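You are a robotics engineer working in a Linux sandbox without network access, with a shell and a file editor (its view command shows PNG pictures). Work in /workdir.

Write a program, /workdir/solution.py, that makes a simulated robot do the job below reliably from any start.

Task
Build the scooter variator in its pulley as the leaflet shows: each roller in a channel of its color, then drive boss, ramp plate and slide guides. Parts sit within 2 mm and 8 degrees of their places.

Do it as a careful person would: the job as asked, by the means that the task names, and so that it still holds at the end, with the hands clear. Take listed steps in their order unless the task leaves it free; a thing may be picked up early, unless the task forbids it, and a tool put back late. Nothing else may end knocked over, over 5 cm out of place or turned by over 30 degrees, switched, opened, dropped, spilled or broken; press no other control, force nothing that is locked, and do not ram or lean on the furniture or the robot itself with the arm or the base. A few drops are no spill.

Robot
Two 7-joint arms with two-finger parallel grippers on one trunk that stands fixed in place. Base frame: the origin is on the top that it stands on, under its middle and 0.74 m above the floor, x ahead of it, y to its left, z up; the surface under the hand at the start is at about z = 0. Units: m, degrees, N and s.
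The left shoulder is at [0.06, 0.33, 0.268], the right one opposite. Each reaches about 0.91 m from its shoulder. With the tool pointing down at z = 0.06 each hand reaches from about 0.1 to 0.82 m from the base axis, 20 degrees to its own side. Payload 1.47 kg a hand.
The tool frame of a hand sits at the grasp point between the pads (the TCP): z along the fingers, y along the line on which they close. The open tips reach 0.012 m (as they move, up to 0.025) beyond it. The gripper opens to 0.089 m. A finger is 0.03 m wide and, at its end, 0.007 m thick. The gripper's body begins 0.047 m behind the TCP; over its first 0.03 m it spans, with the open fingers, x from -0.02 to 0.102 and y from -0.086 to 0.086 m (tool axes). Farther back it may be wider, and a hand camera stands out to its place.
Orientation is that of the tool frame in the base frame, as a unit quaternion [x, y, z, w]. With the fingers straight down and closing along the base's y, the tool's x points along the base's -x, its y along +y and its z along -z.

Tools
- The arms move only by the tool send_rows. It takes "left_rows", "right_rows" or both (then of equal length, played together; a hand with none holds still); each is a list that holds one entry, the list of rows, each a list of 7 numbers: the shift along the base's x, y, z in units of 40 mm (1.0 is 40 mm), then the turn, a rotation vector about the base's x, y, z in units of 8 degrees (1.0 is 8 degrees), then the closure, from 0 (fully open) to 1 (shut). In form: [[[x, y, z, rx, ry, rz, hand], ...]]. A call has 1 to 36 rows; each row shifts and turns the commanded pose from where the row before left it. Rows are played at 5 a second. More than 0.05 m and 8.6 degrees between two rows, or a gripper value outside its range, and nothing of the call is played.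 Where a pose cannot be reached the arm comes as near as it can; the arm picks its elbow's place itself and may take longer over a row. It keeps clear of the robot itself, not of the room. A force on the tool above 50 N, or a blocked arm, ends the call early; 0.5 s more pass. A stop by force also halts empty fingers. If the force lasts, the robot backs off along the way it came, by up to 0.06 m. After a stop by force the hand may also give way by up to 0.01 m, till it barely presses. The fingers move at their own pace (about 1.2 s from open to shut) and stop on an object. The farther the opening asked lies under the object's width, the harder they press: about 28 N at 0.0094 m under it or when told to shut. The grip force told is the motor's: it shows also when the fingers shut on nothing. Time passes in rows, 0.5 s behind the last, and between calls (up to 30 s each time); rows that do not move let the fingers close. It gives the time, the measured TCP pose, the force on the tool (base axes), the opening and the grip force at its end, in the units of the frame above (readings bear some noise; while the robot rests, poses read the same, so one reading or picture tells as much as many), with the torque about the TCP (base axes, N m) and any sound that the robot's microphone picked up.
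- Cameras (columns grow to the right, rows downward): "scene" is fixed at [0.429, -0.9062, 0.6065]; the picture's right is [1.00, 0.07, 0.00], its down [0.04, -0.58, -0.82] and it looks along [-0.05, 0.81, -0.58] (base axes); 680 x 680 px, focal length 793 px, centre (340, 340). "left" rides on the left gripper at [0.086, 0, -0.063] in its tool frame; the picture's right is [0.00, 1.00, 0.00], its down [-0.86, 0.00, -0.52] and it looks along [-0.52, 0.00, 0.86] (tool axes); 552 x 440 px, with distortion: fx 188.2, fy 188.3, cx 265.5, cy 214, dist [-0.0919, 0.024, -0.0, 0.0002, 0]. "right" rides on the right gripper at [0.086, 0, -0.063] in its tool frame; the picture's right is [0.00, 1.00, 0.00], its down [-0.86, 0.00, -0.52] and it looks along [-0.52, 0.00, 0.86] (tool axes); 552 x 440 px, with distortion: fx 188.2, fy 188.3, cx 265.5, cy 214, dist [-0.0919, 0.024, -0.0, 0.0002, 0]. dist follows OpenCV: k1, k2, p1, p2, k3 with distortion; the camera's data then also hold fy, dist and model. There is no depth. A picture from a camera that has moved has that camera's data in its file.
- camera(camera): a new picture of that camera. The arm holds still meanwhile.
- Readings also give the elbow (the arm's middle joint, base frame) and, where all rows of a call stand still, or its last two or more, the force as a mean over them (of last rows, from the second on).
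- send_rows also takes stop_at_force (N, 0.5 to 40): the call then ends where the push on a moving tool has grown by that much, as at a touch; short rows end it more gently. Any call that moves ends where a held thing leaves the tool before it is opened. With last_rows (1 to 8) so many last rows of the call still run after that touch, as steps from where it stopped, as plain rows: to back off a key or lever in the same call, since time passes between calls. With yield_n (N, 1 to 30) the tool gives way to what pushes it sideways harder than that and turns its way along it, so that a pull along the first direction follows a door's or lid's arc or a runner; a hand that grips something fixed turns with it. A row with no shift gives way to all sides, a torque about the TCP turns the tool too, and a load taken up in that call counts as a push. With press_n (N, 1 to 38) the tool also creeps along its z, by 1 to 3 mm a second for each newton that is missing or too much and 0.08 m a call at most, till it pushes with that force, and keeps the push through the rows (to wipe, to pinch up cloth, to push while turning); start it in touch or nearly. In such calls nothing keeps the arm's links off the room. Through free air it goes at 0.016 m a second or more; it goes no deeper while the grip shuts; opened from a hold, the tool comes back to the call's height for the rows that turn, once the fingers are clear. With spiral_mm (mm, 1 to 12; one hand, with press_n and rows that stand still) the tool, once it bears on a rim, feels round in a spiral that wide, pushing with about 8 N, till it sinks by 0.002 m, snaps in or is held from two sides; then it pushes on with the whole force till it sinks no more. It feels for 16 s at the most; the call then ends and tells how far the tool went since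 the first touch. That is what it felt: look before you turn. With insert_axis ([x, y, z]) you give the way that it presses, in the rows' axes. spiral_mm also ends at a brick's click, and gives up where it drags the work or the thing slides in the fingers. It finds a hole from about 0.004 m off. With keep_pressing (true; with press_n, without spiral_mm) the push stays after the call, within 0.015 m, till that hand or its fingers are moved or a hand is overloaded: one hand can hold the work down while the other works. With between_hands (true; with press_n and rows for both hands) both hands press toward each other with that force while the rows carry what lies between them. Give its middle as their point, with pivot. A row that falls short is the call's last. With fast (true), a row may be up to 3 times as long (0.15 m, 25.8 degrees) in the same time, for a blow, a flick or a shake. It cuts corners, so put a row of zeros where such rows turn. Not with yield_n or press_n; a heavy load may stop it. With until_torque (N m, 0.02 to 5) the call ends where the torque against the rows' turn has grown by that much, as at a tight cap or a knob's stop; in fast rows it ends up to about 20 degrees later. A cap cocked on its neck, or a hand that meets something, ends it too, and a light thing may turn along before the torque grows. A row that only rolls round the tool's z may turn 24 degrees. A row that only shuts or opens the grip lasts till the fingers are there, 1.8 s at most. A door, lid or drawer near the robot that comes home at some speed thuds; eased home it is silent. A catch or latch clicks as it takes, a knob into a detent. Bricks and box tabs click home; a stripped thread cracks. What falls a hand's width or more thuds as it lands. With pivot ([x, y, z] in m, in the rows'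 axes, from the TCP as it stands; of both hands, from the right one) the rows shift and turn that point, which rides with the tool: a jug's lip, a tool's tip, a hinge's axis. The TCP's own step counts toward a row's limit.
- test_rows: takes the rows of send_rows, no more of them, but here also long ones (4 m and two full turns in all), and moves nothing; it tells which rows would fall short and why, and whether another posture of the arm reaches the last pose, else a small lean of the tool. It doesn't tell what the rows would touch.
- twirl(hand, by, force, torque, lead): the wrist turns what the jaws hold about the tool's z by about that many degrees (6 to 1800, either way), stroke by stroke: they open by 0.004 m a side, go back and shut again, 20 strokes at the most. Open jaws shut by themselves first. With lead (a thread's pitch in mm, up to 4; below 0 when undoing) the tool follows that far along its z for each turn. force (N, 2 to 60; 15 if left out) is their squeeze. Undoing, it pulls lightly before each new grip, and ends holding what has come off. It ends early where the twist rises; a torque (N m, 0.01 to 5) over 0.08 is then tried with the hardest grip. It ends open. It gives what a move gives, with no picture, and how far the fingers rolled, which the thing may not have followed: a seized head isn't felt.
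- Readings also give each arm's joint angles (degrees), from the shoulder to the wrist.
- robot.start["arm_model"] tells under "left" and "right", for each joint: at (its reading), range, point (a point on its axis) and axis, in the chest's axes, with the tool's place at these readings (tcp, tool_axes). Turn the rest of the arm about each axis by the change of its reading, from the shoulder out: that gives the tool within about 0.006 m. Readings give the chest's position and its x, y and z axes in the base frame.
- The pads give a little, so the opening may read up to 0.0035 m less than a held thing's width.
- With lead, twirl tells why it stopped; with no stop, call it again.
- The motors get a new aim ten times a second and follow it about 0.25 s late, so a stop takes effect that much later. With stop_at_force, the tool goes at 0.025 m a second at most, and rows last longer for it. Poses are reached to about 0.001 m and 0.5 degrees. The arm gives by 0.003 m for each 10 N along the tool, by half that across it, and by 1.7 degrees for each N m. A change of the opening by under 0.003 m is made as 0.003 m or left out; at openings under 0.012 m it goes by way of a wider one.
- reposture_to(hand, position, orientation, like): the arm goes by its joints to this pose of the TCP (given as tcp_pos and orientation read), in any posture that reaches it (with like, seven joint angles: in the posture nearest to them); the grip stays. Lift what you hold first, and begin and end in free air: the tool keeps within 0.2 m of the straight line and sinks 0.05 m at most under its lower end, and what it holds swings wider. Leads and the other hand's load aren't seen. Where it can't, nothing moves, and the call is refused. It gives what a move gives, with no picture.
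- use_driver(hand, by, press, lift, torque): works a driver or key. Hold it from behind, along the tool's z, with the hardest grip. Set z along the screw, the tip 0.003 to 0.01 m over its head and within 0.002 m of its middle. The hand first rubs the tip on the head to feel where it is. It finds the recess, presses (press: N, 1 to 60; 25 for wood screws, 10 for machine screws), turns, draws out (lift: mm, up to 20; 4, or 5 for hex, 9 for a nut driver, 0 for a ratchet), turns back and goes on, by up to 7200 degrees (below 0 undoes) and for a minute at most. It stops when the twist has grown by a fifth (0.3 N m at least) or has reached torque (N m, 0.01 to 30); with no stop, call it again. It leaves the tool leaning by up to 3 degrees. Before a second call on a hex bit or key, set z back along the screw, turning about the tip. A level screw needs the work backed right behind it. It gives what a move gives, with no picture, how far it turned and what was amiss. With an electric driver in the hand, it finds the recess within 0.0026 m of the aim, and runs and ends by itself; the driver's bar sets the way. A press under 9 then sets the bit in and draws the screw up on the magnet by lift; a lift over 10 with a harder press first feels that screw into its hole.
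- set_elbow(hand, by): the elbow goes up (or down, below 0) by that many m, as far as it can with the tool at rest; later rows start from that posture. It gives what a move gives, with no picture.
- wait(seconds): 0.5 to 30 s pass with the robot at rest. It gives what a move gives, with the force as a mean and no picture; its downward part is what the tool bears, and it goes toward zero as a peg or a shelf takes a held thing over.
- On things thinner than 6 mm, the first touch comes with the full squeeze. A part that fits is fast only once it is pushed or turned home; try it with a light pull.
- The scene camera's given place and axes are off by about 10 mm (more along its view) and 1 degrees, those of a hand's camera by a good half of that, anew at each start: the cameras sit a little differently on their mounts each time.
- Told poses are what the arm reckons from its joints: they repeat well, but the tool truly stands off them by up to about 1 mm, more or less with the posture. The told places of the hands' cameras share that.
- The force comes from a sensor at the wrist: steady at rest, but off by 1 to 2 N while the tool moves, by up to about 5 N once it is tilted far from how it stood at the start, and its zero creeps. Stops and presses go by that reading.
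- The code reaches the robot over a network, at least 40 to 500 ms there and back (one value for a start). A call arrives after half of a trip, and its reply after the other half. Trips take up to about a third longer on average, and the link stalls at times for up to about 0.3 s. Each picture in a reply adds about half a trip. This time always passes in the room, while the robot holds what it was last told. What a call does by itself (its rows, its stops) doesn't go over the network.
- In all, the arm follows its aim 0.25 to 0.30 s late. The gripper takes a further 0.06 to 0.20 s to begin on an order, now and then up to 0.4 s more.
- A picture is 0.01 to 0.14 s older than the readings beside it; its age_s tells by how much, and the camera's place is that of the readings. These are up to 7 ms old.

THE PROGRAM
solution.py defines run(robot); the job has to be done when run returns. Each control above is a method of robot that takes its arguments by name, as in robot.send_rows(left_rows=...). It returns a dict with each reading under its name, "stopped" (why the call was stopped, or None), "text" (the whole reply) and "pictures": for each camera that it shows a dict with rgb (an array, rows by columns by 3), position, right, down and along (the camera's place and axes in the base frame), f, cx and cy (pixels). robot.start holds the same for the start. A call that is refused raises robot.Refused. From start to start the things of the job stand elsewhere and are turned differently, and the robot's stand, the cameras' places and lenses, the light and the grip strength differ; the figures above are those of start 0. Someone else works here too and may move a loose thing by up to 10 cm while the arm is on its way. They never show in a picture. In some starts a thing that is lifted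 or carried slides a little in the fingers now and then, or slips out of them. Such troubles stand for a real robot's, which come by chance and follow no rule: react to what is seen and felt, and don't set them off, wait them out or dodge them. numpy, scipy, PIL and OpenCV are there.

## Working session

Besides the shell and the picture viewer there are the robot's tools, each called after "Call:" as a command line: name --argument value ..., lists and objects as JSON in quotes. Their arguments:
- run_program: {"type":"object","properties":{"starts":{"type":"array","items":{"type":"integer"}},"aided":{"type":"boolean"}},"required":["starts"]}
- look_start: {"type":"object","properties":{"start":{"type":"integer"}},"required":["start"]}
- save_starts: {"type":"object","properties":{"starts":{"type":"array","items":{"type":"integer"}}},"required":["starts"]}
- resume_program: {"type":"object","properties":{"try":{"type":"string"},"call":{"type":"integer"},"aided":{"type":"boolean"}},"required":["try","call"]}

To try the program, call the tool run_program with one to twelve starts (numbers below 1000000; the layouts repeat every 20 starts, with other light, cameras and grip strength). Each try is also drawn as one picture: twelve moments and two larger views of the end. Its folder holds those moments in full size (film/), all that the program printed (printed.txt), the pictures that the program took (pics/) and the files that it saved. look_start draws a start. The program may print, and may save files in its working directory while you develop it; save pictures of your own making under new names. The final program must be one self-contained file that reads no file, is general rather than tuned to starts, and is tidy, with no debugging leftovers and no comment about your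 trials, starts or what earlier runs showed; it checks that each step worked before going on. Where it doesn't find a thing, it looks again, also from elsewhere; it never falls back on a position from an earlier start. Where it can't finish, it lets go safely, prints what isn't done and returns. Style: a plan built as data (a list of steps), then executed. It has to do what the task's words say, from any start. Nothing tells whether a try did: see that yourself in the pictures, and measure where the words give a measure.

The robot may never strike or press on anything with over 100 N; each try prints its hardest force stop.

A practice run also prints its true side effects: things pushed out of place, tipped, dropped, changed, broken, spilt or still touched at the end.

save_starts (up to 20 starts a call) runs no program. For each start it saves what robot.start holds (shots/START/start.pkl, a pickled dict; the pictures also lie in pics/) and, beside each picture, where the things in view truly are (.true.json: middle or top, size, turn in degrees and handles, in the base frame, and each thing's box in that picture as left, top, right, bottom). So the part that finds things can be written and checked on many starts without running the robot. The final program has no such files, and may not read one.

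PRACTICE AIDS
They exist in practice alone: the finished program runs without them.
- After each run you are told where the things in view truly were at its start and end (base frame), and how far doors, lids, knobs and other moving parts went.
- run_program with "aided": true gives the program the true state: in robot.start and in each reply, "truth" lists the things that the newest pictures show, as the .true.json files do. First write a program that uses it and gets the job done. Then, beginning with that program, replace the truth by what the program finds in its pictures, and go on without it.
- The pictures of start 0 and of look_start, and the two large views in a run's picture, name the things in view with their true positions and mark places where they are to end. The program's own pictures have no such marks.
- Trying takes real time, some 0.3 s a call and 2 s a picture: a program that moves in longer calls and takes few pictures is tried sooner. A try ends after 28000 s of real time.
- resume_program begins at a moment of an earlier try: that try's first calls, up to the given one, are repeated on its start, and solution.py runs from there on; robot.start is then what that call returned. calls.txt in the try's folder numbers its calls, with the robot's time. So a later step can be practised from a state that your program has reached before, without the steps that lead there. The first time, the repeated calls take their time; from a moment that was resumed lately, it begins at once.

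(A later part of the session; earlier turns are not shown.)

```bash
cd /workdir; ls; ls src dev runs; wc -l src/*.py
```

```text
dev
pics
runs
shots
solution.py
src
start0
dev:
build.sh
c1.py
c2.py
c3.py
c4.py
c5.py
cal0.pkl
debug.py
e1.py
e2.py
e3.py
e4.py
e5.py
explib.py
geo.py
ld.py
res.sh
sh.py
vw.py
x0.npy

runs:
002_start0
003_start0
004_start0
005_start0
006_start0
007_start8
008_start0
009_start9
010_start0
011_start10
012_start10
013_start10
014_start10

src:
10_base.py
20_view.py
22_shapes.py
24_pulley.py
30_room.py
32_parts.py
40_hand.py
45_grips.py
60_job.py
   80 src/10_base.py
  125 src/20_view.py
  171 src/22_shapes.py
  126 src/24_pulley.py
   77 src/30_room.py
  126 src/32_parts.py
  172 src/40_hand.py
  123 src/45_grips.py
  382 src/60_job.py
 1382 total
```

```bash
cd /workdir; cat src/10_base.py src/20_view.py src/22_shapes.py
```

```text
"""Builds the scooter variator: rollers, drive boss, ramp plate, slide guides.

The hand cameras find every part by fitting its shape to the pictures; the pulley's colour
marks calibrate them. Lengths are in metres, angles in degrees, all in the base frame.
"""
import itertools
from dataclasses import dataclass, field
from functools import cached_property

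import cv2
import numpy as np
from scipy.ndimage import map_coordinates
from scipy.optimize import least_squares
from scipy.spatial.transform import Rotation

MM = 0.001
UP = np.array([0.0, 0.0, 1.0])
HANDS = ("left", "right")


class Failed(Exception):
    """A step could not be carried out."""


class NoWay(Failed):
    """A hand cannot get where it should."""


# ---------------------------------------------------------------- geometry

def turn(axis, degrees):
    """Rotation matrix (or a stack of them) about the axis 'x', 'y' or 'z'."""
    angle = np.radians(np.asarray(degrees, float))
    k = "xyz".index(axis)
    i, j = (k + 1) % 3, (k + 2) % 3
    matrix = np.zeros(angle.shape + (3, 3))
    matrix[..., k, k] = 1
    matrix[..., i, i] = matrix[..., j, j] = np.cos(angle)
    matrix[..., j, i] = np.sin(angle)
    matrix[..., i, j] = -np.sin(angle)
    return matrix


def wrap(degrees, period=360):
    return (degrees + period / 2) % period - period / 2


def bearing(vector):
    vector = np.asarray(vector)
    return np.degrees(np.arctan2(vector[..., 1], vector[..., 0]))


def norm(vector):
    return np.linalg.norm(vector, axis=-1)


def polar(radius, degrees, z=0.0):
    radius, angle, z = np.broadcast_arrays(radius, np.radians(degrees), z)
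    return np.stack([radius * np.cos(angle), radius * np.sin(angle), z], -1)


def ring(radius, z, count):
    return polar(radius, np.arange(count) * 360 / count, z)


def lattice(*axes):
    """All combinations of the values on the axes, one to a row."""
    return np.stack(np.meshgrid(*axes, indexing="ij"), -1).reshape(-1, len(axes)).astype(float)


def span(half, step):
    return np.arange(-half, half + step / 2, step)


def placed(points, spots):
    """The points, set down at each spot (x, y, yaw)."""
    spots = np.asarray(spots, float)
    return points @ np.swapaxes(turn("z", spots[..., 2]), -1, -2) + (spots * [1, 1, 0])[..., None, :]


# ---------------------------------------------------------------- pictures

MAT_COLOUR = np.array([0.80, 1.0, 0.83], np.float32)


def ramp(value, zero, one):
    return np.clip((value - zero) / (one - zero), 0, 1)


def finger_reach(opening):
    """How far the finger tips stand out beyond the TCP."""
    return 0.0255 - 0.0135 * (opening / 0.089) ** 3


class View:
    """A hand camera's picture. mount is the camera's shift and turn from its told place."""

    def __init__(self, picture, mount, tool=None, opening=None):
        self.picture, self.tool, self.opening = picture, tool, opening
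        self.size = np.array(picture["rgb"].shape[1::-1])
        self.focal = np.array([picture["f"], picture.get("fy", picture["f"])])
        self.centre = np.array([picture["cx"], picture["cy"]])
        self.lens = np.array(picture.get("dist", np.zeros(5)), float)
        self.set_mount(mount)

    def set_mount(self, mount):
        told = np.column_stack([self.picture[name] for name in ("right", "down", "along")])
        told = Rotation.from_matrix(told)
        self.position = self.picture["position"] + told.apply(mount[:3])
        self.axes = (told * Rotation.from_rotvec(mount[3:], degrees=True)).as_matrix()

    def project(self, points):
        local = (points - self.position) @ self.axes
        depth = np.maximum(local[..., 2], 1e-3)
        x, y = local[..., 0] / depth, local[..., 1] / depth
        k1, k2, p1, p2, k3 = self.lens
        r2 = np.minimum(x * x + y * y, 9.0)
        scale = 1 + r2 * (k1 + r2 * (k2 + r2 * k3))
        bent = np.stack([x * scale + 2 * p1 * x * y + p2 * (r2 + 2 * x * x),
                         y * scale + 2 * p2 * x * y + p1 * (r2 + 2 * y * y)], -1)
        return bent * self.focal + self.centre

    def rays(self, pixels):
        pixels = np.asarray(pixels, float)
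        flat = ((pixels - self.centre) / self.focal).reshape(-1, 1, 2)
        flat = cv2.undistortPointsIter(flat, np.eye(3), self.lens, None, None, (3, 20, 1e-8))
        rays = np.column_stack([flat[:, 0], np.ones(len(flat))]) @ self.axes.T
        return (rays / norm(rays)[:, None]).reshape(pixels.shape[:-1] + (3,))

    def at_height(self, pixels, z):
        rays = self.rays(pixels)
        return self.position + rays * (z - self.position[2]) / np.minimum(rays[..., 2:], -1e-3)

    def sample(self, image, points):
        """The image's values where the points show; nan outside the picture."""
        pixels = np.rint(self.project(points))
        inside = ((pixels >= 0) & (pixels < self.size)).all(-1)
        pixels = np.clip(pixels, 0, self.size - 1).astype(int)
        return np.where(inside, image[pixels[..., 1], pixels[..., 0]], np.nan)

    @cached_property
    def clear(self):
        """Where the hand's own fingers and body do not show."""
        clear = np.ones(self.size[::-1], np.uint8)
        clear[int(0.75 * self.size[1]):] = 0
        if self.tool is not None:
            pad, tip = self.opening / 2, finger_reach(self.opening)
            for side in (-1, 1):
                finger = [(x, side * y, z) for x in (-0.0165, 0.0165) for y, z in (
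                    (pad - 0.0008, tip + 0.001), (pad + 0.009, tip + 0.001), (pad + 0.016, tip - 0.035),
                    (pad - 0.0008, -0.05), (pad + 0.05, -0.05))]
                cv2.fillConvexPoly(clear, cv2.convexHull(np.int32(self.project(carry(self.tool, finger)))), 0)
        return clear > 0

    @cached_property
    def colours(self):
        """The picture, balanced on the green mat, whose brightness becomes 1."""
        rgb = self.picture["rgb"].astype(np.float32)
        red, green, blue = np.moveaxis(cv2.blur(rgb, (5, 5)), -1, 0)
        greenish = (green > 1.1 * red) & (green > blue) & (green < 1.6 * np.minimum(red, blue))
        if greenish.mean() < 0.01:
            return rgb / max(float(np.median(rgb)), 1.0)
        return rgb * (MAT_COLOUR / np.median(rgb[greenish], axis=0).clip(1))

    @cached_property
    def tints(self):
        """Greenness and, weakly, brightness: an image that shadows change little."""
        logs = np.log(cv2.GaussianBlur(self.colours, (0, 0), 0.5) + 0.15)
        return logs @ np.float32([[-2, 0.2], [4, 0.2], [-2, 0.2]])

    @cached_property
    def looks(self):
        """For each material, how much each pixel looks like it (0 to 1)."""
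        red, green, blue = np.moveaxis(cv2.GaussianBlur(self.colours, (0, 0), 0.8) + 0.02, -1, 0)
        r, b = red / green, blue / green
        neutral = ramp(np.minimum(r, b), 0.80, 0.88) * ramp(np.maximum(r, b), 0.88, 0.95) \
            * ramp(np.maximum(r, b), 1.25, 1.15)
        return {
            "mat": ramp(np.maximum(r, b), 0.97, 0.90) * ramp(np.minimum(r, b), 0.60, 0.68)
            * ramp(green, 0.25, 0.35),
            "paper": neutral * ramp(green, 0.55, 0.8),
            "grey": neutral * ramp(green, 0.35, 0.55),
            "dark": ramp(np.maximum(red, green), 0.62, 0.42),
            "red": ramp(r, 1.7, 2.3) * ramp(red, 0.3, 0.45) * ramp(b, 0.55, 0.7),
            "gold": ramp(b, 0.62, 0.48) * ramp(r, 1.55, 1.42) * ramp(r, 0.9, 1.05),
            "yellow": ramp(b, 0.42, 0.28) * ramp(r, 1.55, 1.42) * ramp(r, 0.9, 1.05),
        }


def match(views, pattern, spots):
    """How well a pattern of (points, material, weight) fits the views at each spot."""
    total = np.zeros(len(spots))
    for points, material, weight in pattern:
        points = placed(points, spots)
        values = np.array([view.sample(view.looks[material], points) for view in views])
        seen = np.isfinite(values).sum((0, 2))
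        total += weight * np.nansum(values, (0, 2)) / np.maximum(seen, values.shape[2])
    return total


def best_match(views, pattern, spots):
    scores = np.concatenate([match(views, pattern, spots[i:i + 4000]) for i in range(0, len(spots), 4000)])
    return spots[scores.argmax()], scores.max()


# ---------------------------------------------------------------- the parts' shapes

@dataclass
class Solid:
    """A band between two loops of points, with a shade label for each face."""
    lower: np.ndarray
    upper: np.ndarray
    sides: list
    ends: tuple
    hollow: bool = False    # a gap with a shade of its own, which hides nothing


def tube(radius, z0, z1, sides, ends, count=24):
    return Solid(ring(radius, z0, count) * MM, ring(radius, z1, count) * MM,
                 [sides[i * len(sides) // count] for i in range(count)], ends)


def slotted(back, half_width, half_slot, z):
    half = [(back, half_width), (7.5, half_width), (7.5, half_slot), (-1.5, half_slot)]
    return np.array([(x, -y, z) for x, y in half] + [(x, y, z) for x, y in half[::-1]]) * MM


def plate_outline(z):
    """The plate's rim, dipping at the six ramps, with a notch at 0, 120 and 240 degrees."""
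    notch = [(52.75, -5.15, z), (41, -5.15, z), (41, 5.15, z), (52.75, 5.15, z)]
    angles = np.array([12, 17, 30, 43, 48, 60, 72, 77, 90, 103, 108])
    dips = 6.5 * (abs(wrap(angles - 30, 60)) < 15)
    third = np.vstack([notch, polar(53, angles, z - dips)])
    return np.vstack([third @ turn("z", angle).T for angle in (0, 120, 240)]) * MM


SLOT = np.array([(-1.5, -2.3, 0), (7.5, -2.3, 0), (7.5, 2.3, 0), (-1.5, 2.3, 0)]) * MM
GUIDE_SIDES = [1, 2, 5, 6, 7, 2, 3, 4]
SHAPES = {
    "roller": [tube(10, -7.5, 7.5, [1], (2, 2))],
    "boss": [tube(13, 0, 32.5, [1, 2, 3, 4, 5, 6], (7, 7)), tube(16, 32.5, 34, [7], (7, 8)),
             tube(10, 34, 48.5, [9, 10, 11, 12, 13, 14], (7, 7)), tube(9.3, 48.5, 50, [15], (7, 16)),
             tube(5.8, 50, 50.01, [17], (17, 17))],
    "plate": [Solid(plate_outline(6.5), plate_outline(9), [1] * 45, (1, 1)),
              tube(16, 9, 19, [1], (1, 1)), tube(11, 19, 19.01, [2], (2, 2))],
    "guide": [Solid(slotted(-4.5, 4.4, 3.1, 0), slotted(-4.5, 5, 2.2, 5), GUIDE_SIDES, (8, 8)),
              Solid(slotted(-7.5, 8.5, 2.2, 5), slotted(-7.5, 8.5, 2.2, 15), GUIDE_SIDES, (8, 9)),
              Solid(SLOT, SLOT + 0.015 * UP, [10] * 4, (10, 10), hollow=True)],
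}


def frame(axes=np.eye(3), origin=(0, 0, 0)):
    matrix = np.eye(4)
    matrix[:3, :3], matrix[:3, 3] = axes, origin
    return matrix


def carry(matrix, points):
    return np.asarray(points) @ matrix[:3, :3].T + matrix[:3, 3]


def corners(shape):
    return np.vstack([loop for solid in shape for loop in (solid.lower, solid.upper)])


class Window:
    """The part of a view round a shape, to be compared with drawings of that shape."""
    FINE = 5

    def __init__(self, view, image, shape, where, margin):
        self.view, self.shape = view, shape
        pixels = view.project(carry(where, corners(shape)))
        self.low = np.clip(pixels.min(0) - margin, 0, view.size - 2).astype(int)
        high = np.clip(pixels.max(0) + margin + 1, self.low + 2, view.size).astype(int)
        self.size = high - self.low
        crop = np.s_[self.low[1]:high[1], self.low[0]:high[0]]
        self.image = np.atleast_3d(image[crop]).astype(np.float32)
        outline = np.zeros(self.size[::-1], np.uint8)
        cv2.fillConvexPoly(outline, cv2.convexHull(np.int32(pixels - self.low)), 1)
        near = cv2.distanceTransform(1 - outline, cv2.DIST_L2, 3) <= margin
        self.used = near & view.clear[crop]

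    def labels(self, where):
        canvas = np.zeros(self.size[::-1] * self.FINE, np.uint8)
        eye = carry(np.linalg.inv(where), self.view.position)
        for solid in sorted(self.shape, key=lambda s: (not s.hollow, -abs(eye[2] - (s.lower + s.upper)[:, 2].mean() / 2))):
            pixels = self.view.project(carry(where, [solid.lower, solid.upper]))
            lower, upper = np.rint(((pixels - self.low + 0.5) * self.FINE - 0.5) * 16).astype(np.int32)
            after = np.roll(np.arange(len(lower)), -1)
            middles = (solid.lower + solid.lower[after]) / 2
            normals = np.cross(solid.lower[after] - solid.lower, solid.upper - solid.lower)
            facing = ((eye - middles) * normals).sum(1) > 0
            for i in np.argsort(-norm(middles - eye)):
                if facing[i]:
                    quad = np.array([lower[i], lower[after[i]], upper[after[i]], upper[i]])
                    cv2.fillConvexPoly(canvas, quad, solid.sides[i], shift=4)
            if eye[2] < solid.lower[:, 2].min():
                cv2.fillPoly(canvas, [lower], solid.ends[0], shift=4)
            if eye[2] > solid.upper[:, 2].max():
                cv2.fillPoly(canvas, [upper], solid.ends[1], shift=4)
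        return canvas

    def blurred(self, image, sigma):
        return cv2.GaussianBlur(image, (0, 0), sigma).reshape(*self.used.shape, -1)[self.used]

    def drawing(self, labels, shades, sigma):
        shrunk = cv2.resize(shades[labels], tuple(self.size), interpolation=cv2.INTER_AREA)
        return self.blurred(shrunk, np.hypot(sigma, 0.5))

    def compare(self, where, sigma):
        """The shade of each face that fits best, and what then remains of the picture."""
        labels = self.labels(where)
        present = np.flatnonzero(np.bincount(labels.ravel()))
        cover = np.hstack([self.drawing(labels, np.float32(np.arange(20) == k), sigma) for k in present])
        seen = self.blurred(self.image, sigma)
        shades = np.zeros((20, seen.shape[1]), np.float32)
        shades[:] = mean = seen.mean(0) if len(seen) else 0
        shades[present] += np.linalg.solve(cover.T @ cover + 0.05 * np.eye(len(present)), cover.T @ (seen - mean))
        return shades, seen - cover @ shades[present], seen - mean


@dataclass
class Fit:
    where: np.ndarray
    misfit: float       # the share of the picture's contrast that the shape leaves unexplained
    shades: np.ndarray


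def nudged(where, twist, pivot):
    axes = Rotation.from_rotvec(twist[3:], degrees=True).as_matrix()
    return frame(axes, pivot - axes @ pivot + twist[:3]) @ where


def shift(direction, leeway=0.01):
    """A freedom for fit_shape: (trial step, likely size in steps)."""
    return np.r_[np.asarray(direction) * 0.3 * MM, 0, 0, 0], leeway / (0.3 * MM)


def spin(axis, leeway=30.0):
    return np.r_[0, 0, 0, np.asarray(axis) * 0.8], leeway / 0.8


ON_TOP = (shift([1, 0, 0]), shift([0, 1, 0]), spin(UP))


def fit_shape(views, paint, shape, where, freedoms=ON_TOP, blurs=(2.5, 1.3, 0.6)):
    """Moves the shape, within its freedoms, till its drawing matches paint(view) in all views."""
    steps = np.array([step for step, _ in freedoms])
    stiffness = np.array([leeway for _, leeway in freedoms]) ** -2.0
    start, pivot = where, carry(where, corners(shape)).mean(0)
    moved = np.zeros(len(steps))
    images = [paint(view) for view in views]
    for sigma in blurs:
        windows = [Window(v, image, shape, where, 3 + 3 * sigma) for v, image in zip(views, images)]
        for _ in range(6):
            normal, pull = np.diag(stiffness), -stiffness * moved
            compared = [window.compare(where, sigma) for window in windows]
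            for window, (shades, rest, _) in zip(windows, compared):
                if not len(rest):
                    continue
                ends = [[window.drawing(window.labels(nudged(start, (moved + way * unit) @ steps, pivot)), shades, sigma)
                         for way in (1, -1)] for unit in np.eye(len(steps))]
                slopes = np.array([(plus - minus).ravel() / 2 for plus, minus in ends])
                noise = (rest ** 2).mean() + 1e-6
                weights = 1 / (noise + rest.ravel() ** 2 / 6) / (8 + 12 * sigma ** 2)
                normal = normal + (slopes * weights) @ slopes.T
                pull = pull + (slopes * weights) @ rest.ravel()
            change = np.linalg.solve(normal, pull)
            moved = moved + change / max(1, abs(change).max() / (5 * sigma))
            where = nudged(start, moved @ steps, pivot)
            if abs(change).max() < 0.15 * sigma:
                break
    misfit = sum((rest ** 2).sum() for _, rest, _ in compared) + 1e-6
    return Fit(where, misfit / (sum((all_ ** 2).sum() for _, _, all_ in compared) + 1e-6), compared[-1][0])
```

```bash
cd /workdir; cat src/24_pulley.py src/30_room.py src/32_parts.py
```

```text
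# ---------------------------------------------------------------- the pulley

RIM_Z, HUB_Z, FIN_Z = 45.0 * MM, 46.0 * MM, 60.0 * MM
CHANNELS = {"red": (0, 120, 240), "yellow": (60, 180, 300)}
FINS = (30, 150, 270)


def mark_edges():
    """Points on the edges of the colour marks: (points, outward, along, whether on the rim)."""
    rows = []
    for inner, outer, half, count, on_rim in (((56.9, 45.0), (60.0, 45.0), 6.05, 2, True),
                                              ((36.3, 28.2), (54.2, 34.5), 5.9, 4, False)):
        inner, outer = (np.array([r, 0, z]) * MM for r, z in (inner, outer))
        radial, across = (outer - inner) / norm(outer - inner), np.array([0, 1.0, 0])
        for side in (-1, 1):
            for t in np.linspace(0.25, 0.75, count):
                rows.append((inner + t * (outer - inner) + side * half * MM * across, side * across, radial, on_rim))
            for t in (-0.55, 0, 0.55):
                rows.append(((outer if side > 0 else inner) + t * half * MM * across, side * radial, across, on_rim))
    turns = turn("z", np.arange(0, 360, 60))
    *vectors, on_rim = map(np.array, zip(*rows))
    return *(np.vstack([v @ t.T for t in turns]) for v in vectors), np.tile(on_rim, 6)


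MARK_POINTS, MARK_OUTWARD, MARK_ALONG, MARK_ON_RIM = mark_edges()


def pulley_frame(spot):
    """spot is (x, y, yaw of a red channel, height offset)."""
    return frame(turn("z", spot[2]), [spot[0], spot[1], spot[3]])


def hidden_in_pulley(eye, points):
    """Which points the pulley's own rim, hub or walls hide from the eye (in its frame)."""
    ways = (eye - points) / norm(eye - points)[:, None]
    path = points[:, None] + ways[:, None] * np.arange(0.004, 0.04, 0.001)[:, None]
    radius, z = norm(path[..., :2]), path[..., 2]
    aside = abs(radius * np.sin(np.radians(wrap(bearing(path), 60))))
    walls = (abs(aside - 0.0095) < 0.002) & (z < 0.0345 + 0.13 * radius) & (radius < 0.06)
    return (walls | ((z < HUB_Z) & ((radius < 0.021) | (abs(radius - 0.058) < 0.003)))).any(1)


def find_mark_edges(view, spot, reach, rim_only):
    """Where the marks' edges show, near their expected places: (indices, pixels, normals)."""
    where = pulley_frame(spot)
    points = carry(where, MARK_POINTS)
    pixels = view.project(points)
    along, outward = (view.project(carry(where, MARK_POINTS + 1e-4 * way)) - pixels
                      for way in (MARK_ALONG, MARK_OUTWARD))
    normals = along[:, ::-1] * [1, -1] / norm(along)[:, None]
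    normals *= np.sign((normals * outward).sum(1))[:, None]
    offsets = span(reach + 0.75, 0.25)
    line = pixels[:, None] + normals[:, None] * offsets[:, None]
    warmth = view.colours[..., 0] - view.colours[..., 2]
    profile = map_coordinates(warmth, [line[..., 1], line[..., 0]], order=3, prefilter=False)
    fall, offsets = profile[:, :-4] - profile[:, 4:], offsets[2:-2]
    peak = fall[:, 1:-1].argmax(1) + 1
    before, top, after = (fall[np.arange(len(peak)), peak + k] for k in (-1, 0, 1))
    found = offsets[peak] + 0.125 * (before - after) / np.minimum(before - 2 * top + after, -1e-9)
    good = (top >= np.maximum(before, after)) & (top > 0.05) & (view.sample(view.clear, points) > 0)
    eye = carry(np.linalg.inv(where), view.position)
    good &= MARK_ON_RIM | (~hidden_in_pulley(eye, MARK_POINTS) & (not rim_only))
    return np.flatnonzero(good), (pixels + normals * found[:, None])[good], normals[good]


def fit_pulley(views, spots, mount=None, rim_only=False):
    """Refines the pulley's spot, starting from one guess for each view.

    With a mount, that is refined too and set on the views. Returns (spot, mount, the number
    of edges per view that agree)."""
    spot, calibrating = np.mean(spots, 0), mount is not None
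    scale = np.array([MM, MM, 1, MM] + [MM, MM, MM, 1, 1, 1] * calibrating)
    origin = np.r_[spot[:3], 0, np.zeros(6 * calibrating)]
    leeway = np.array([50, 50, 50, 0.01 if calibrating else 1.0] + [10, 10, 10, 2, 2, 2] * calibrating)
    values = (np.r_[spot, mount if calibrating else []] - origin) / scale

    def errors(values):
        now = origin + values * scale
        points = carry(pulley_frame(now[:4]), MARK_POINTS)
        result = []
        for view, (which, pixels, normals) in zip(views, edges):
            if calibrating:
                view.set_mount(now[4:])
            result.append(((view.project(points[which]) - pixels) * normals).sum(1))
        return np.concatenate(result + [0.3 * values / leeway])

    for reach in (2.5, 1.5, 1.25):
        edges = [find_mark_edges(view, guess, reach, rim_only) for view, guess in zip(views, spots)]
        values = least_squares(errors, values, loss="soft_l1", f_scale=0.15).x
        agreeing = (abs(errors(values)[:-len(values)]) < 0.5).sum() / len(views)
        now = origin + values * scale
        spots = [now[:4]] * len(views)
    return now[:4], now[4:], agreeing


def marks_pattern(rim_only=False):
    pattern = []
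    for colour, angles in CHANNELS.items():
        turns = [turn("z", angle).T for angle in angles]
        rim = np.vstack([polar(58.4 * MM, [-3.5, 0, 3.5], RIM_Z) @ t for t in turns])
        floor = np.array([(r, y, 0.0155 + 0.35 * r) for r, y in lattice([0.039, 0.045, 0.051], [-0.004, 0.004])])
        material = "gold" if colour == "yellow" else colour
        pattern.append((rim, material, 1))
        if not rim_only:
            pattern.append((np.vstack([floor @ t for t in turns]), material, 1))
    return pattern


def spot_pulley(views, spots):
    """The pulley's rough place among the spots, by its round look."""
    pattern = [(ring(0.005, 0.04, 5), "dark", 1), (ring(0.045, 0.032, 24), "red", 3),
               (ring(0.045, 0.032, 24), "gold", 1), (ring(0.028, 0.035, 12), "grey", 1),
               (ring(0.05, 0.04, 16), "mat", -1), (ring(0.073, 0.008, 16), "dark", 1),
               (ring(0.11, 0.0, 16), "mat", 1), (ring(0.028, 0.035, 12), "gold", -2)]
    return best_match(views, pattern, spots)


def match_marks(view, centre, reach, yaws, rim_only=False):
    """The spot near centre at which the colour marks fit the view best."""
    pattern = marks_pattern(rim_only)
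    spots = lattice(span(reach, 0.002), span(reach, 0.002), yaws) + [*centre[:2], 0]
    spot, _ = best_match([view], pattern, spots)
    spot, score = best_match([view], pattern, spot + lattice(span(0.002, 0.0005), span(0.002, 0.0005), span(3, 0.75)))
    return np.r_[spot, 0.0], score / len(pattern)


# ---------------------------------------------------------------- the room

LEAFLET_HALF_WIDTH, LEAFLET_HALF_DEPTH, LEAFLET_HEIGHT, LEAFLET_LEAN = 0.21, 0.0965, 0.265, 0.60


def leaflet_face(across, heights):
    across, z = lattice(across, heights).T
    return np.column_stack([across, z * LEAFLET_LEAN - LEAFLET_HALF_DEPTH, z])


def find_leaflet(views):
    """The leaflet's spot (x, y, yaw) and how well it fits."""
    def pattern(gap):
        across, heights = span(0.2, 0.04), np.linspace(0.03, 0.23, 4)
        inner, outer = LEAFLET_HALF_WIDTH - gap, LEAFLET_HALF_WIDTH + gap
        front = leaflet_face(across, [0]) - [0, gap, 0]
        return [(leaflet_face(across, [gap]), "paper", 1), (front, "mat", 1),
                (leaflet_face([-inner, inner], heights), "paper", 1),
                (leaflet_face([-outer, outer], heights), "paper", -1),
                (leaflet_face(across[::2], [LEAFLET_HEIGHT - gap]), "paper", 0.5),
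                (leaflet_face(across[::2], [LEAFLET_HEIGHT + gap]), "paper", -0.5)]

    spots = lattice(np.arange(0.3, 0.85, 0.025), span(0.6, 0.025), np.arange(-180, 1, 7.5))
    spot, score = best_match(views, pattern(0.02), spots)
    for gap, step in ((0.012, 0.008), (0.007, 0.003)):
        near = lattice(span(4 * step, step), span(4 * step, step), span(800 * step, 200 * step))
        spot, score = best_match(views, pattern(gap), spot + near)
    return spot, score


def mat_points(view):
    """Points on the outline of the bare mat, as far as the view shows it clearly."""
    mat = cv2.morphologyEx((view.looks["mat"] > 0.5).astype(np.uint8), cv2.MORPH_OPEN, np.ones((9, 9)))
    count, labels, stats, _ = cv2.connectedComponentsWithStats(mat)
    if count < 2:
        return np.zeros((0, 2))
    rows, columns = np.nonzero((labels == 1 + stats[1:, cv2.CC_STAT_AREA].argmax())[::3, ::3])
    points = view.at_height(np.column_stack([columns, rows]) * 3, 0.0)
    return points[norm(points - view.position) < 2.6 * view.position[2], :2]


SHOULDERS = {"left": np.array([0.06, 0.33, 0.268]), "right": np.array([0.06, -0.33, 0.268])}
ROBOT_POSTS = [(0.06, 0.33, 0.062, 0.33), (0.06, -0.33, 0.062, 0.33), (0.0, 0.0, 0.05, 0.12)]
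CLUTTER_DEPTH, CLUTTER_HEIGHT = 0.17, 0.21


class Room:
    """What the hands keep clear of. Behind the leaflet, all beyond the mat seen so far is wall."""

    def __init__(self, leaflet):
        self.from_leaflet = frame(turn("z", leaflet[2]), [*leaflet[:2], 0])
        self.backward = polar(1, leaflet[2] + 90 + span(9, 3))
        feet = carry(self.from_leaflet, lattice([-LEAFLET_HALF_WIDTH, LEAFLET_HALF_WIDTH], [LEAFLET_HALF_DEPTH], [0]))
        self.depths = (feet @ self.backward.T).max(0)

    def note_mat(self, view):
        self.depths = np.maximum(self.depths, (mat_points(view) @ self.backward[:, :2].T).max(0, initial=-1))

    def wall_gap(self, points):
        return (self.depths - points @ self.backward.T).min(-1)

    def leaflet_gap(self, points):
        across, back, z = np.moveaxis(carry(np.linalg.inv(self.from_leaflet), points), -1, 0)
        face = (z * LEAFLET_LEAN - LEAFLET_HALF_DEPTH - back) / np.hypot(1, LEAFLET_LEAN)
        gaps = np.stack([abs(across) - LEAFLET_HALF_WIDTH, face, z - LEAFLET_HEIGHT], -1)
        return np.where(gaps.max(-1) > 0, norm(gaps.clip(0)), gaps.max(-1))

    def gap(self, points, posts=()):
        """The room to spare round each point. posts are upright cylinders: (x, y, radius, top)."""
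        wall, z = self.wall_gap(points), points[..., 2]
        posts = np.array([*ROBOT_POSTS, *posts])
        beside = norm(points[..., None, :2] - posts[:, :2]) - posts[:, 2]
        return np.minimum.reduce([z, wall - 0.03, np.maximum(wall - CLUTTER_DEPTH, z - CLUTTER_HEIGHT),
                                  self.leaflet_gap(points) - 0.015,
                                  np.maximum(beside, z[..., None] - posts[:, 3]).min(-1)])


# ---------------------------------------------------------------- finding the parts

@dataclass(frozen=True)
class Kind:
    name: str
    shape: str
    material: str
    size: tuple         # least and greatest square root of the area that it covers in a picture
    middle: float       # the height at which it shows where it waits
    radius: float
    top: float

    @property
    def solids(self):
        return SHAPES[self.shape]

    def paint(self, view):
        """The image in which it stands out best."""
        return view.tints if self.shape in ("boss", "guide") else view.looks[self.material]


RED = Kind("red roller", "roller", "red", (0.011, 0.028), 0.020, 0.0115, 0.030)
YELLOW = Kind("yellow roller", "roller", "yellow", (0.011, 0.028), 0.020, 0.0115, 0.030)
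BOSS = Kind("drive boss", "boss", "grey", (0.016, 0.046), 0.030, 0.016, 0.050)
PLATE = Kind("ramp plate", "plate", "gold", (0.045, 0.115), 0.009, 0.053, 0.019)
GUIDE = Kind("slide guide", "guide", "dark", (0.011, 0.031), 0.007, 0.011, 0.015)
KINDS = (PLATE, BOSS, RED, YELLOW, GUIDE)

LYING = turn("x", -90)
# How each shape can come to rest, the usual way first: (axes, headings that look different).
ATTITUDES = {
    "roller": [(LYING, range(0, 180, 20)), (np.eye(3), [0])],
    "boss": [(np.eye(3), [0]), (turn("x", -84.7), range(0, 360, 20)), (turn("x", 180), [0])],
    "plate": [(np.eye(3), range(0, 120, 10))],
    "guide": [(turn(axis, angle), range(0, 360, 20))
              for axis, angle in (("x", 0), ("x", 180), ("x", 90), ("x", -90), ("y", 90), ("y", -90))],
}


@dataclass(eq=False)
class Part:
    kind: Kind
    position: np.ndarray
    doubt: float                # grows with the camera's distance and with an odd look
    where: np.ndarray = None    # its frame, once it has been examined
    clutter: list = field(default_factory=list)
    refused: list = field(default_factory=list)     # the (hand, direct) ways that have failed on it

    @property
    def post(self):
        return (*self.position[:2], self.kind.radius, self.kind.top)


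def blobs(view, kind):
    """The patches in a view that have the colour and size of this kind of part."""
    mask = (view.looks[kind.material] > 0.5) & view.clear
    mask = cv2.morphologyEx(mask.astype(np.uint8), cv2.MORPH_CLOSE, np.ones((3, 3)))
    _, _, stats, middles = cv2.connectedComponentsWithStats(mask)
    for k in np.flatnonzero(stats[1:, cv2.CC_STAT_AREA] >= 12) + 1:
        ray, right, down = view.rays(middles[k] + [[0, 0], [1, 0], [0, 1]])
        position = view.at_height(middles[k], kind.middle)
        distance = norm(position - view.position)
        size = distance * np.sqrt(stats[k, cv2.CC_STAT_AREA] * norm(np.cross(right - ray, down - ray)))
        if ray[2] < -0.4 and kind.size[0] < size < kind.size[1]:
            around = position * [1, 1, 0] + ring(kind.radius + 0.014, 0.0, 16)
            own, mat = (np.nan_to_num(view.sample(view.looks[name], around)).mean()
                        for name in ("gold" if kind is YELLOW else kind.material, "mat"))
            if kind.shape == "roller" and own < 0.35:
                yield Part(kind, position, distance)
            elif own < 0.35 and mat > 0.4:
                yield Part(kind, position, distance + 3 * (1 - mat))


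def crossing(views, points):
    """The point nearest to the lines of sight through these points, and how far they miss it."""
    ways = [(point - view.position) / norm(point - view.position) for view, point in zip(views, points)]
    across = [np.eye(3) - np.outer(way, way) for way in ways]
    point = np.linalg.solve(sum(across), sum(a @ view.position for a, view in zip(across, views)))
    return point, max(norm(a @ (point - view.position)) for a, view in zip(across, views))


def misfit_of(views, kind, where):
    compared = [Window(view, kind.paint(view), kind.solids, where, 7).compare(where, 1.3) for view in views]
    return sum((rest ** 2).sum() for _, rest, _ in compared) / sum((whole ** 2).sum() + 1e-9 for *_, whole in compared)


def refit(views, kind, where, tilting=False):
    freedoms = [shift([1, 0, 0]), shift([0, 1, 0]), shift(UP, 0.003)]
    turns = [np.eye(3)[k] for k in range(3)] if tilting else [UP]
    if kind.shape in ("roller", "boss"):
        turns = list(where[:3, :2].T) if tilting else turns[:int(abs(where[2, 2]) < 0.99)]
    return fit_shape(views, kind.paint, kind.solids, where, freedoms + [spin(axis) for axis in turns])


def identify(views, kind, centre):
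    """The frame in which the part's shape fits the views best; the first looks down on it."""
    points, pixel = corners(kind.solids), views[0].project(centre)
    guesses = []
    for rank, (axes, headings) in enumerate(ATTITUDES[kind.shape]):
        turned = points @ axes.T
        middle, lowest = (turned.min(0) + turned.max(0)) / 2, turned[:, 2].min()
        resting = middle[2] - lowest
        for z, heading in lattice([resting] + [centre[2]] * (centre[2] > resting + 0.004), headings):
            where = frame(turn("z", heading), views[0].at_height(pixel, z)) @ frame(axes, -middle)
            guesses.append((misfit_of(views, kind, where), rank, where))
    guesses.sort(key=lambda guess: guess[0])
    usual = [guess for guess in guesses if guess[1] == 0][:3]
    fits = [(refit(views, kind, where), rank) for _, rank, where in usual + [g for g in guesses[:8] if g[1]]]
    print("    hypotheses", [(rank, round(float(fit.misfit), 3)) for fit, rank in fits])
    level = min(fits, key=lambda pair: pair[0].misfit * (1.15 if pair[1] else 1))[0]
    tilted = refit(views, kind, level.where, tilting=True)
    tilt = np.degrees(np.arccos(np.clip(tilted.where[2, :3] @ level.where[2, :3], -1, 1)))
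    print("    tilted", round(tilt, 1), round(float(tilted.misfit), 3))
    return tilted if tilt > 7 and tilted.misfit < 0.8 * level.misfit else level


def clutter_round(views, kind, where):
    """Low posts for whatever lies or stands right next to a part."""
    points = carry(where, corners(kind.solids))
    cells = lattice(span(0.04, 0.004), span(0.04, 0.004), [0.008]) + points.mean(0) * [1, 1, 0]
    outline = cv2.convexHull(np.float32(views[0].project(points)))
    beside = [cv2.pointPolygonTest(outline, tuple(pixel), True) < -4 for pixel in views[0].project(cells)]
    taken = np.all([view.sample(view.looks["mat"], cells) < 0.3 for view in views], 0)
    return [(x, y, 0.002, 0.012) for x, y, _ in cells[taken & beside]]
```

```bash
cd /workdir; cat src/40_hand.py src/45_grips.py
```

```text
# ---------------------------------------------------------------- moving a hand
# A pose is (x, y, z, yaw, lean): the TCP, the heading in which the camera looks, and the
# tool's turn from upright about the line on which the fingers close.

DOWN = np.diag([-1.0, 1.0, -1.0])
FULL_OPENING, FINGER_HALF_WIDTH, CARRY_Z = 0.089, 0.015, 0.071
HAND_BALLS = np.array([
    (0, 0, -0.07, 0.028), (0, 0.035, -0.07, 0.028), (0, -0.035, -0.07, 0.028),
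    (0, 0.02, -0.105, 0.04), (0, -0.02, -0.105, 0.04), (0, 0, -0.15, 0.046), (0, 0, -0.2, 0.048),
    (0, 0, -0.25, 0.052), (0.088, 0, -0.068, 0.024), (0.06, 0, -0.09, 0.014),
    (-0.042, 0.015, -0.09, 0.027), (-0.042, -0.015, -0.09, 0.027)])


def tool_axes(poses):
    return turn("z", poses[..., 3]) @ DOWN @ turn("y", poses[..., 4])


def tool_frame(pose):
    return frame(tool_axes(pose), pose[:3])


def pose_of(tool):
    yaw = bearing(tool[:3, 1]) - 90
    return np.r_[tool[:3, 3], wrap(yaw), np.degrees(np.arctan2(-tool[:3, 2] @ polar(1, yaw), -tool[2, 2]))]


def raised(pose, by):
    return pose + [0, 0, by, 0, 0]


def hand_balls(opening):
    """Balls (x, y, z, radius) in the tool frame that together cover the hand."""
    pad, tip = opening / 2, finger_reach(opening)
    finger = [(x, pad + radius, tip - back, radius)
              for radius, back, count in ((0.0035, 0.003, 6), (0.0045, 0.011, 5), (0.007, 0.019, 3), (0.008, 0.032, 2))
              for x in np.linspace(-1, 1, count) * (FINGER_HALF_WIDTH - radius)] + [(0, pad + 0.018, tip - 0.055, 0.017)]
    return np.vstack([HAND_BALLS, finger, np.multiply(finger, [1, -1, 1, 1])])


def ball_centres(poses, balls):
    return poses[..., None, :3] + balls[:, :3] @ np.swapaxes(tool_axes(poses), -1, -2)


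def in_steps(poses, step, degrees):
    """The way through the poses, from the first on, in steps no longer than these."""
    result = []
    for start, end in zip(poses, poses[1:]):
        change = np.r_[end[:3] - start[:3], wrap(end[3:] - start[3:])]
        count = int(np.ceil(max(norm(change[:3]) / step, norm(change[3:]) / degrees, 1)))
        result.append(start + change * np.arange(1, count + 1)[:, None] / count)
    return np.vstack(result)


def arc(centre, start, end, longer=False, least=0.0):
    """Points from start to end that wind round the centre, outside the least radius between the ends."""
    offsets = np.array([start, end]) - centre
    first, sweep = bearing(offsets[0]), wrap(bearing(offsets[1]) - bearing(offsets[0]))
    sweep -= longer * np.copysign(360, sweep)
    share = np.linspace(0, 1, max(5, int(abs(sweep) / 25) + 2))
    radii = norm(offsets[0]) * (1 - share) + norm(offsets[1]) * share
    radii[1:-1] = radii[1:-1].clip(least)
    return centre + polar(radii, first + sweep * share)[:, :2]


class Hand:
    def __init__(self, robot, side):
        self.robot, self.side, self.shoulder = robot, side, SHOULDERS[side]
        self.mount, self.calibrated = np.zeros(6), False
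        self.closure = 0.0
        self.load = None        # the Load between the fingers
        self.read(robot.start)

    def read(self, reply):
        orientation = Rotation.from_quat(reply[f"{self.side}_orientation"])
        self.tool = frame(orientation.as_matrix(), reply[f"{self.side}_tcp_pos"])
        self.pose = pose_of(self.tool)
        self.opening = reply[f"{self.side}_gripper_width"]
        self.force = np.array(reply[f"{self.side}_wrist_force"])

    def view_in(self, reply):
        return View(reply["pictures"][self.side], self.mount, self.tool, self.opening)

    def look(self):
        return self.view_in(self.robot.camera(camera=self.side))

    def rows(self, poses):
        axes = Rotation.from_matrix(np.concatenate([[self.tool[:3, :3]], tool_axes(poses)]))
        shifts = np.diff(np.vstack([self.pose[:3], poses[:, :3]]), axis=0) / 0.04
        turns = (axes[1:] * axes[:-1].inv()).as_rotvec(degrees=True) / 8
        return np.column_stack([shifts, turns, np.full(len(poses), self.closure)]).tolist()

    def send(self, rows, **options):
        """Plays the rows; returns why the robot stopped early, if it did."""
        for first in range(0, len(rows), 36):
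            reply = self.robot.send_rows(**{f"{self.side}_rows": [rows[first:first + 36]]}, **options)
            self.read(reply)
            if reply["stopped"]:
                return reply["stopped"]

    def still(self, count):
        return [[0.0] * 6 + [self.closure]] * count

    def move(self, *poses, step=0.035, rest=1, **options):
        step = step if self.load is None else min(step, 0.02)
        return self.send(self.rows(in_steps([self.pose, *poses], step, 8)) + self.still(rest), **options)

    def feel_to(self, pose, force):
        """Moves slowly to the pose; returns whether a touch stopped it."""
        return bool(self.move(pose, step=0.003, rest=0, stop_at_force=force))

    def home_in(self, pose):
        """Comes down on the pose in stages, each making up for what the last one missed."""
        for height in (0.006, 0.003, 0.0):
            self.move(raised(pose, height), step=0.015, rest=2)

    def set_opening(self, opening):
        self.closure = float(np.clip(1 - opening / FULL_OPENING, 0, 1))
        self.send(self.still(1))

    def reaches(self, poses):
        rows = self.rows(np.array(poses))
        return "every row is in reach" in self.robot.test_rows(**{f"{self.side}_rows": [rows]})["text"].lower()

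    def facing(self, point):
        """The yaw at which the wrist is in the middle of its range over this point."""
        return bearing(point[:2] - self.shoulder[:2]) + 180

    def roll(self, poses):
        """The wrist's last joint, roughly: 0 has the camera on the side away from the shoulder."""
        return wrap(poses[..., 3] - bearing(poses[..., :3] - self.shoulder) - 180)

    def slack(self, poses):
        """How far the poses are from the arm's limits: below 0 is out of reach, 1 is easy."""
        axes = tool_axes(poses)
        along = axes[..., 2]
        inward = self.shoulder - (poses[..., :3] - 0.247 * along)
        aside = inward - (inward * along).sum(-1, keepdims=True) * along
        stretch = norm(inward - 0.076 * aside / norm(aside)[..., None])
        roll = np.degrees(np.arccos(np.clip(-(axes[..., 0] * aside).sum(-1) / norm(aside), -1, 1)))
        return np.minimum.reduce([(stretch - 0.135) / 0.04, (0.642 - stretch) / 0.04, (156 - roll) / 40,
                                  (norm(aside) - 0.12) / 0.04, np.ones_like(roll)])

    def balls(self):
        balls = hand_balls(FULL_OPENING * (1 - self.closure) if self.load is None else self.opening)
        return balls if self.load is None else np.vstack([balls, self.load.balls()])

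    def aloft(self, pose, z=CARRY_Z):
        """The pose, raised till all of the hand and its load is above z."""
        balls = self.balls()
        return raised(pose, max(0.0, z - (ball_centres(pose, balls)[:, 2] - balls[:, 3]).min()))

    def ways(self, start, goal, gate=None):
        """Ways that lead up, across and down to the goal: round the shoulder, or straight.

        With a gate (centre, radius), the first ones stay outside that circle for as long as they can."""
        for height in (CARRY_Z, 0.15, 0.29):
            ends = np.array([self.aloft(start, height), self.aloft(goal, height)])
            tracks = [arc(self.shoulder[:2], *ends[:, :2]), np.linspace(*ends[:, :2], 5)]
            if gate and height == CARRY_Z:
                centre, radius = gate
                entry = centre + polar(radius, bearing(goal[:2] - centre))[:2]
                tracks = [np.vstack([arc(centre, start[:2], entry, longer, radius), goal[:2]])
                          for longer in (False, True)] + tracks
            ends[:, 3] = self.roll(ends)
            for track in tracks:
                lengths = np.r_[0, np.cumsum(norm(np.diff(track, axis=0)) + 1e-6)]
                way = ends[0] + (ends[1] - ends[0]) * lengths[:, None] / lengths[-1]
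                way[:, :2] = track
                way[:, 3] += bearing(way[:, :3] - self.shoulder) + 180
                yield np.vstack([way, goal])


# ---------------------------------------------------------------- holding a part

@dataclass(frozen=True)
class Pinch:
    """A place where the pads can hold a part, in the part's frame."""
    width: float
    face: np.ndarray            # points midway between the two faces that the pads press on
    depth: float                # how far the finger tips go beyond the middle of these
    line: tuple = None          # along which the fingers close; None is any line across the part's z
    collar: tuple = ()          # (radius, z) of rings that stand out beside the pads


def on_axis(low, high):
    return lattice([0], [0], np.linspace(low, high, 6)) * MM


# The first pinch of each shape is the one with which it is seated.
PINCHES = {
    "roller": [Pinch(0.015, np.vstack([ring(0.005, 0, 6), ring(0.008, 0, 12)]), 0.0, (0, 0, 1)),
               Pinch(0.020, on_axis(-6, 6), 0.003)],
    "boss": [Pinch(0.020, on_axis(38, 47), 0.0065, collar=((0.016, 0.034),)),
             Pinch(0.026, on_axis(4, 24), 0.004, collar=((0.016, 0.034),)),
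             Pinch(0.032, on_axis(32.5, 34), 0.006)],
    "plate": [Pinch(0.032, on_axis(12, 17), 0.004, collar=((0.021, 0.009), (0.028, 0.009)))],
    "guide": [Pinch(0.017, lattice([-5, 0, 5], [0], [7, 10, 13]) * MM, 0.0035, (0, 1, 0)),
              Pinch(0.015, lattice([0], [-6, 0, 6], [7, 10, 13]) * MM, 0.0035, (1, 0, 0)),
              Pinch(0.015, lattice([-3, 1, 5], [-3.5, 3.5], [7.5]) * MM, 0.002, (0, 0, 1))],
}
LEANS = (-22, -12, 0, 12, 24, 36, 50)


@dataclass
class Load:
    kind: Kind
    where: np.ndarray   # the part's frame in the tool frame

    @property
    def points(self):
        return carry(self.where, corners(self.kind.solids))

    def balls(self):
        return np.column_stack([self.points[::3], np.full(len(self.points[::3]), 0.001)])

    def pose_for(self, where):
        return pose_of(where @ np.linalg.inv(self.where))


@dataclass
class Grasp:
    pose: np.ndarray
    width: float
    opening: float
    cover: float        # the share of the part's face that the pads cover


def load_of(kind, tool, where):
    """What a tool holds that has closed on a part. The pads centre it and square it up."""
    held = np.linalg.inv(tool) @ where
    if kind.shape == "roller" and abs(held[1, 2]) > 0.9:
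        held[:3, :3], held[1, 3] = DOWN @ LYING, 0.0
    elif tilt_of(kind, where[2, 2]) < 3 and abs(tool[2, 2]) > 0.999:
        yaw = bearing(where[:3, 0]) - pose_of(tool)[3]
        held[:3, :3], held[1, 3] = DOWN @ turn("z", 90 * round(yaw / 90) if kind is GUIDE else yaw), 0.0
    return Load(kind, held)


def tilt_of(kind, rise):
    """How far a part is from the attitude in which it is seated, from the rise of its own z."""
    angle = np.degrees(np.arccos(np.clip(rise, -1, 1)))
    return abs(angle - 90) if kind.shape == "roller" else angle


def pinch_poses(kind, pinch, where, direct):
    """The poses that put the pads on a pinch, and how much of its face each covers.

    The direct ones hold the part so that it can go straight into the pulley."""
    if pinch.line is None:
        yaws = np.arange(0, 360, 30) if abs(where[2, 2]) > 0.96 else bearing(where[:3, 2]) + np.array([0, 180])
    else:
        line = where[:3, :3] @ pinch.line
        yaws = bearing(line) + np.array([90, -90] if abs(line[2]) < 0.45 else [])
    if not direct:
        choices = LEANS, span(0.008, 0.008), span(0.006, 0.003)
    elif kind.shape == "roller":
        choices = LEANS[:-1], [0], [0, -0.003]
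    else:
        choices = [0], [0], [0]
    yaw, lean, aside, deeper = lattice(yaws, *choices).T
    reach, poses = finger_reach(pinch.width), np.column_stack([np.zeros((len(yaw), 3)), yaw, lean])
    axes = tool_axes(poses)
    offsets = np.column_stack([aside, 0 * aside, pinch.depth + deeper - reach])
    poses[:, :3] = carry(where, pinch.face.mean(0)) + np.einsum("nij,nj->ni", axes, offsets)

    def in_tool(points):
        return np.moveaxis((carry(where, points) - poses[:, None, :3]) @ axes, -1, 0)

    x, _, z = in_tool(pinch.face)
    cover = ((abs(x) < FINGER_HALF_WIDTH - 0.0015) & (z < reach - 0.0018)).mean(1)
    for radius, height in pinch.collar:
        x, y, z = in_tool(ring(radius, height, 36))
        cover[((abs(x) < FINGER_HALF_WIDTH + 0.001) & (z < reach + 0.001) & (abs(y) > pinch.width / 2)).any(1)] = 0
    return poses[cover > 0.15], cover[cover > 0.15]


# ---------------------------------------------------------------- the seats

@dataclass(frozen=True)
class Seat:
    origin: tuple       # where the part's frame comes, for a seat at angle 0 in the pulley's frame
    turns: tuple        # its axes there, all alike by its symmetry
    entry: float        # the height above that from which it can touch the pulley
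    force: float


SEATS = {
    "roller": Seat((0.042, 0, 0.046), tuple(turn("z", flip) @ turn("y", lean) @ LYING
                                            for flip in (0, 180) for lean in (0, 12, -12)), 0.008, 4),
    "boss": Seat((0, 0, 0.016), tuple(turn("z", range(0, 360, 30))), 0.033, 12),
    "plate": Seat((0, 0, 0.0455), tuple(turn("z", FINS)), 0.017, 12),
    "guide": Seat((0.046, 0, 0.0495), (np.eye(3),), 0.013, 12),
}
```

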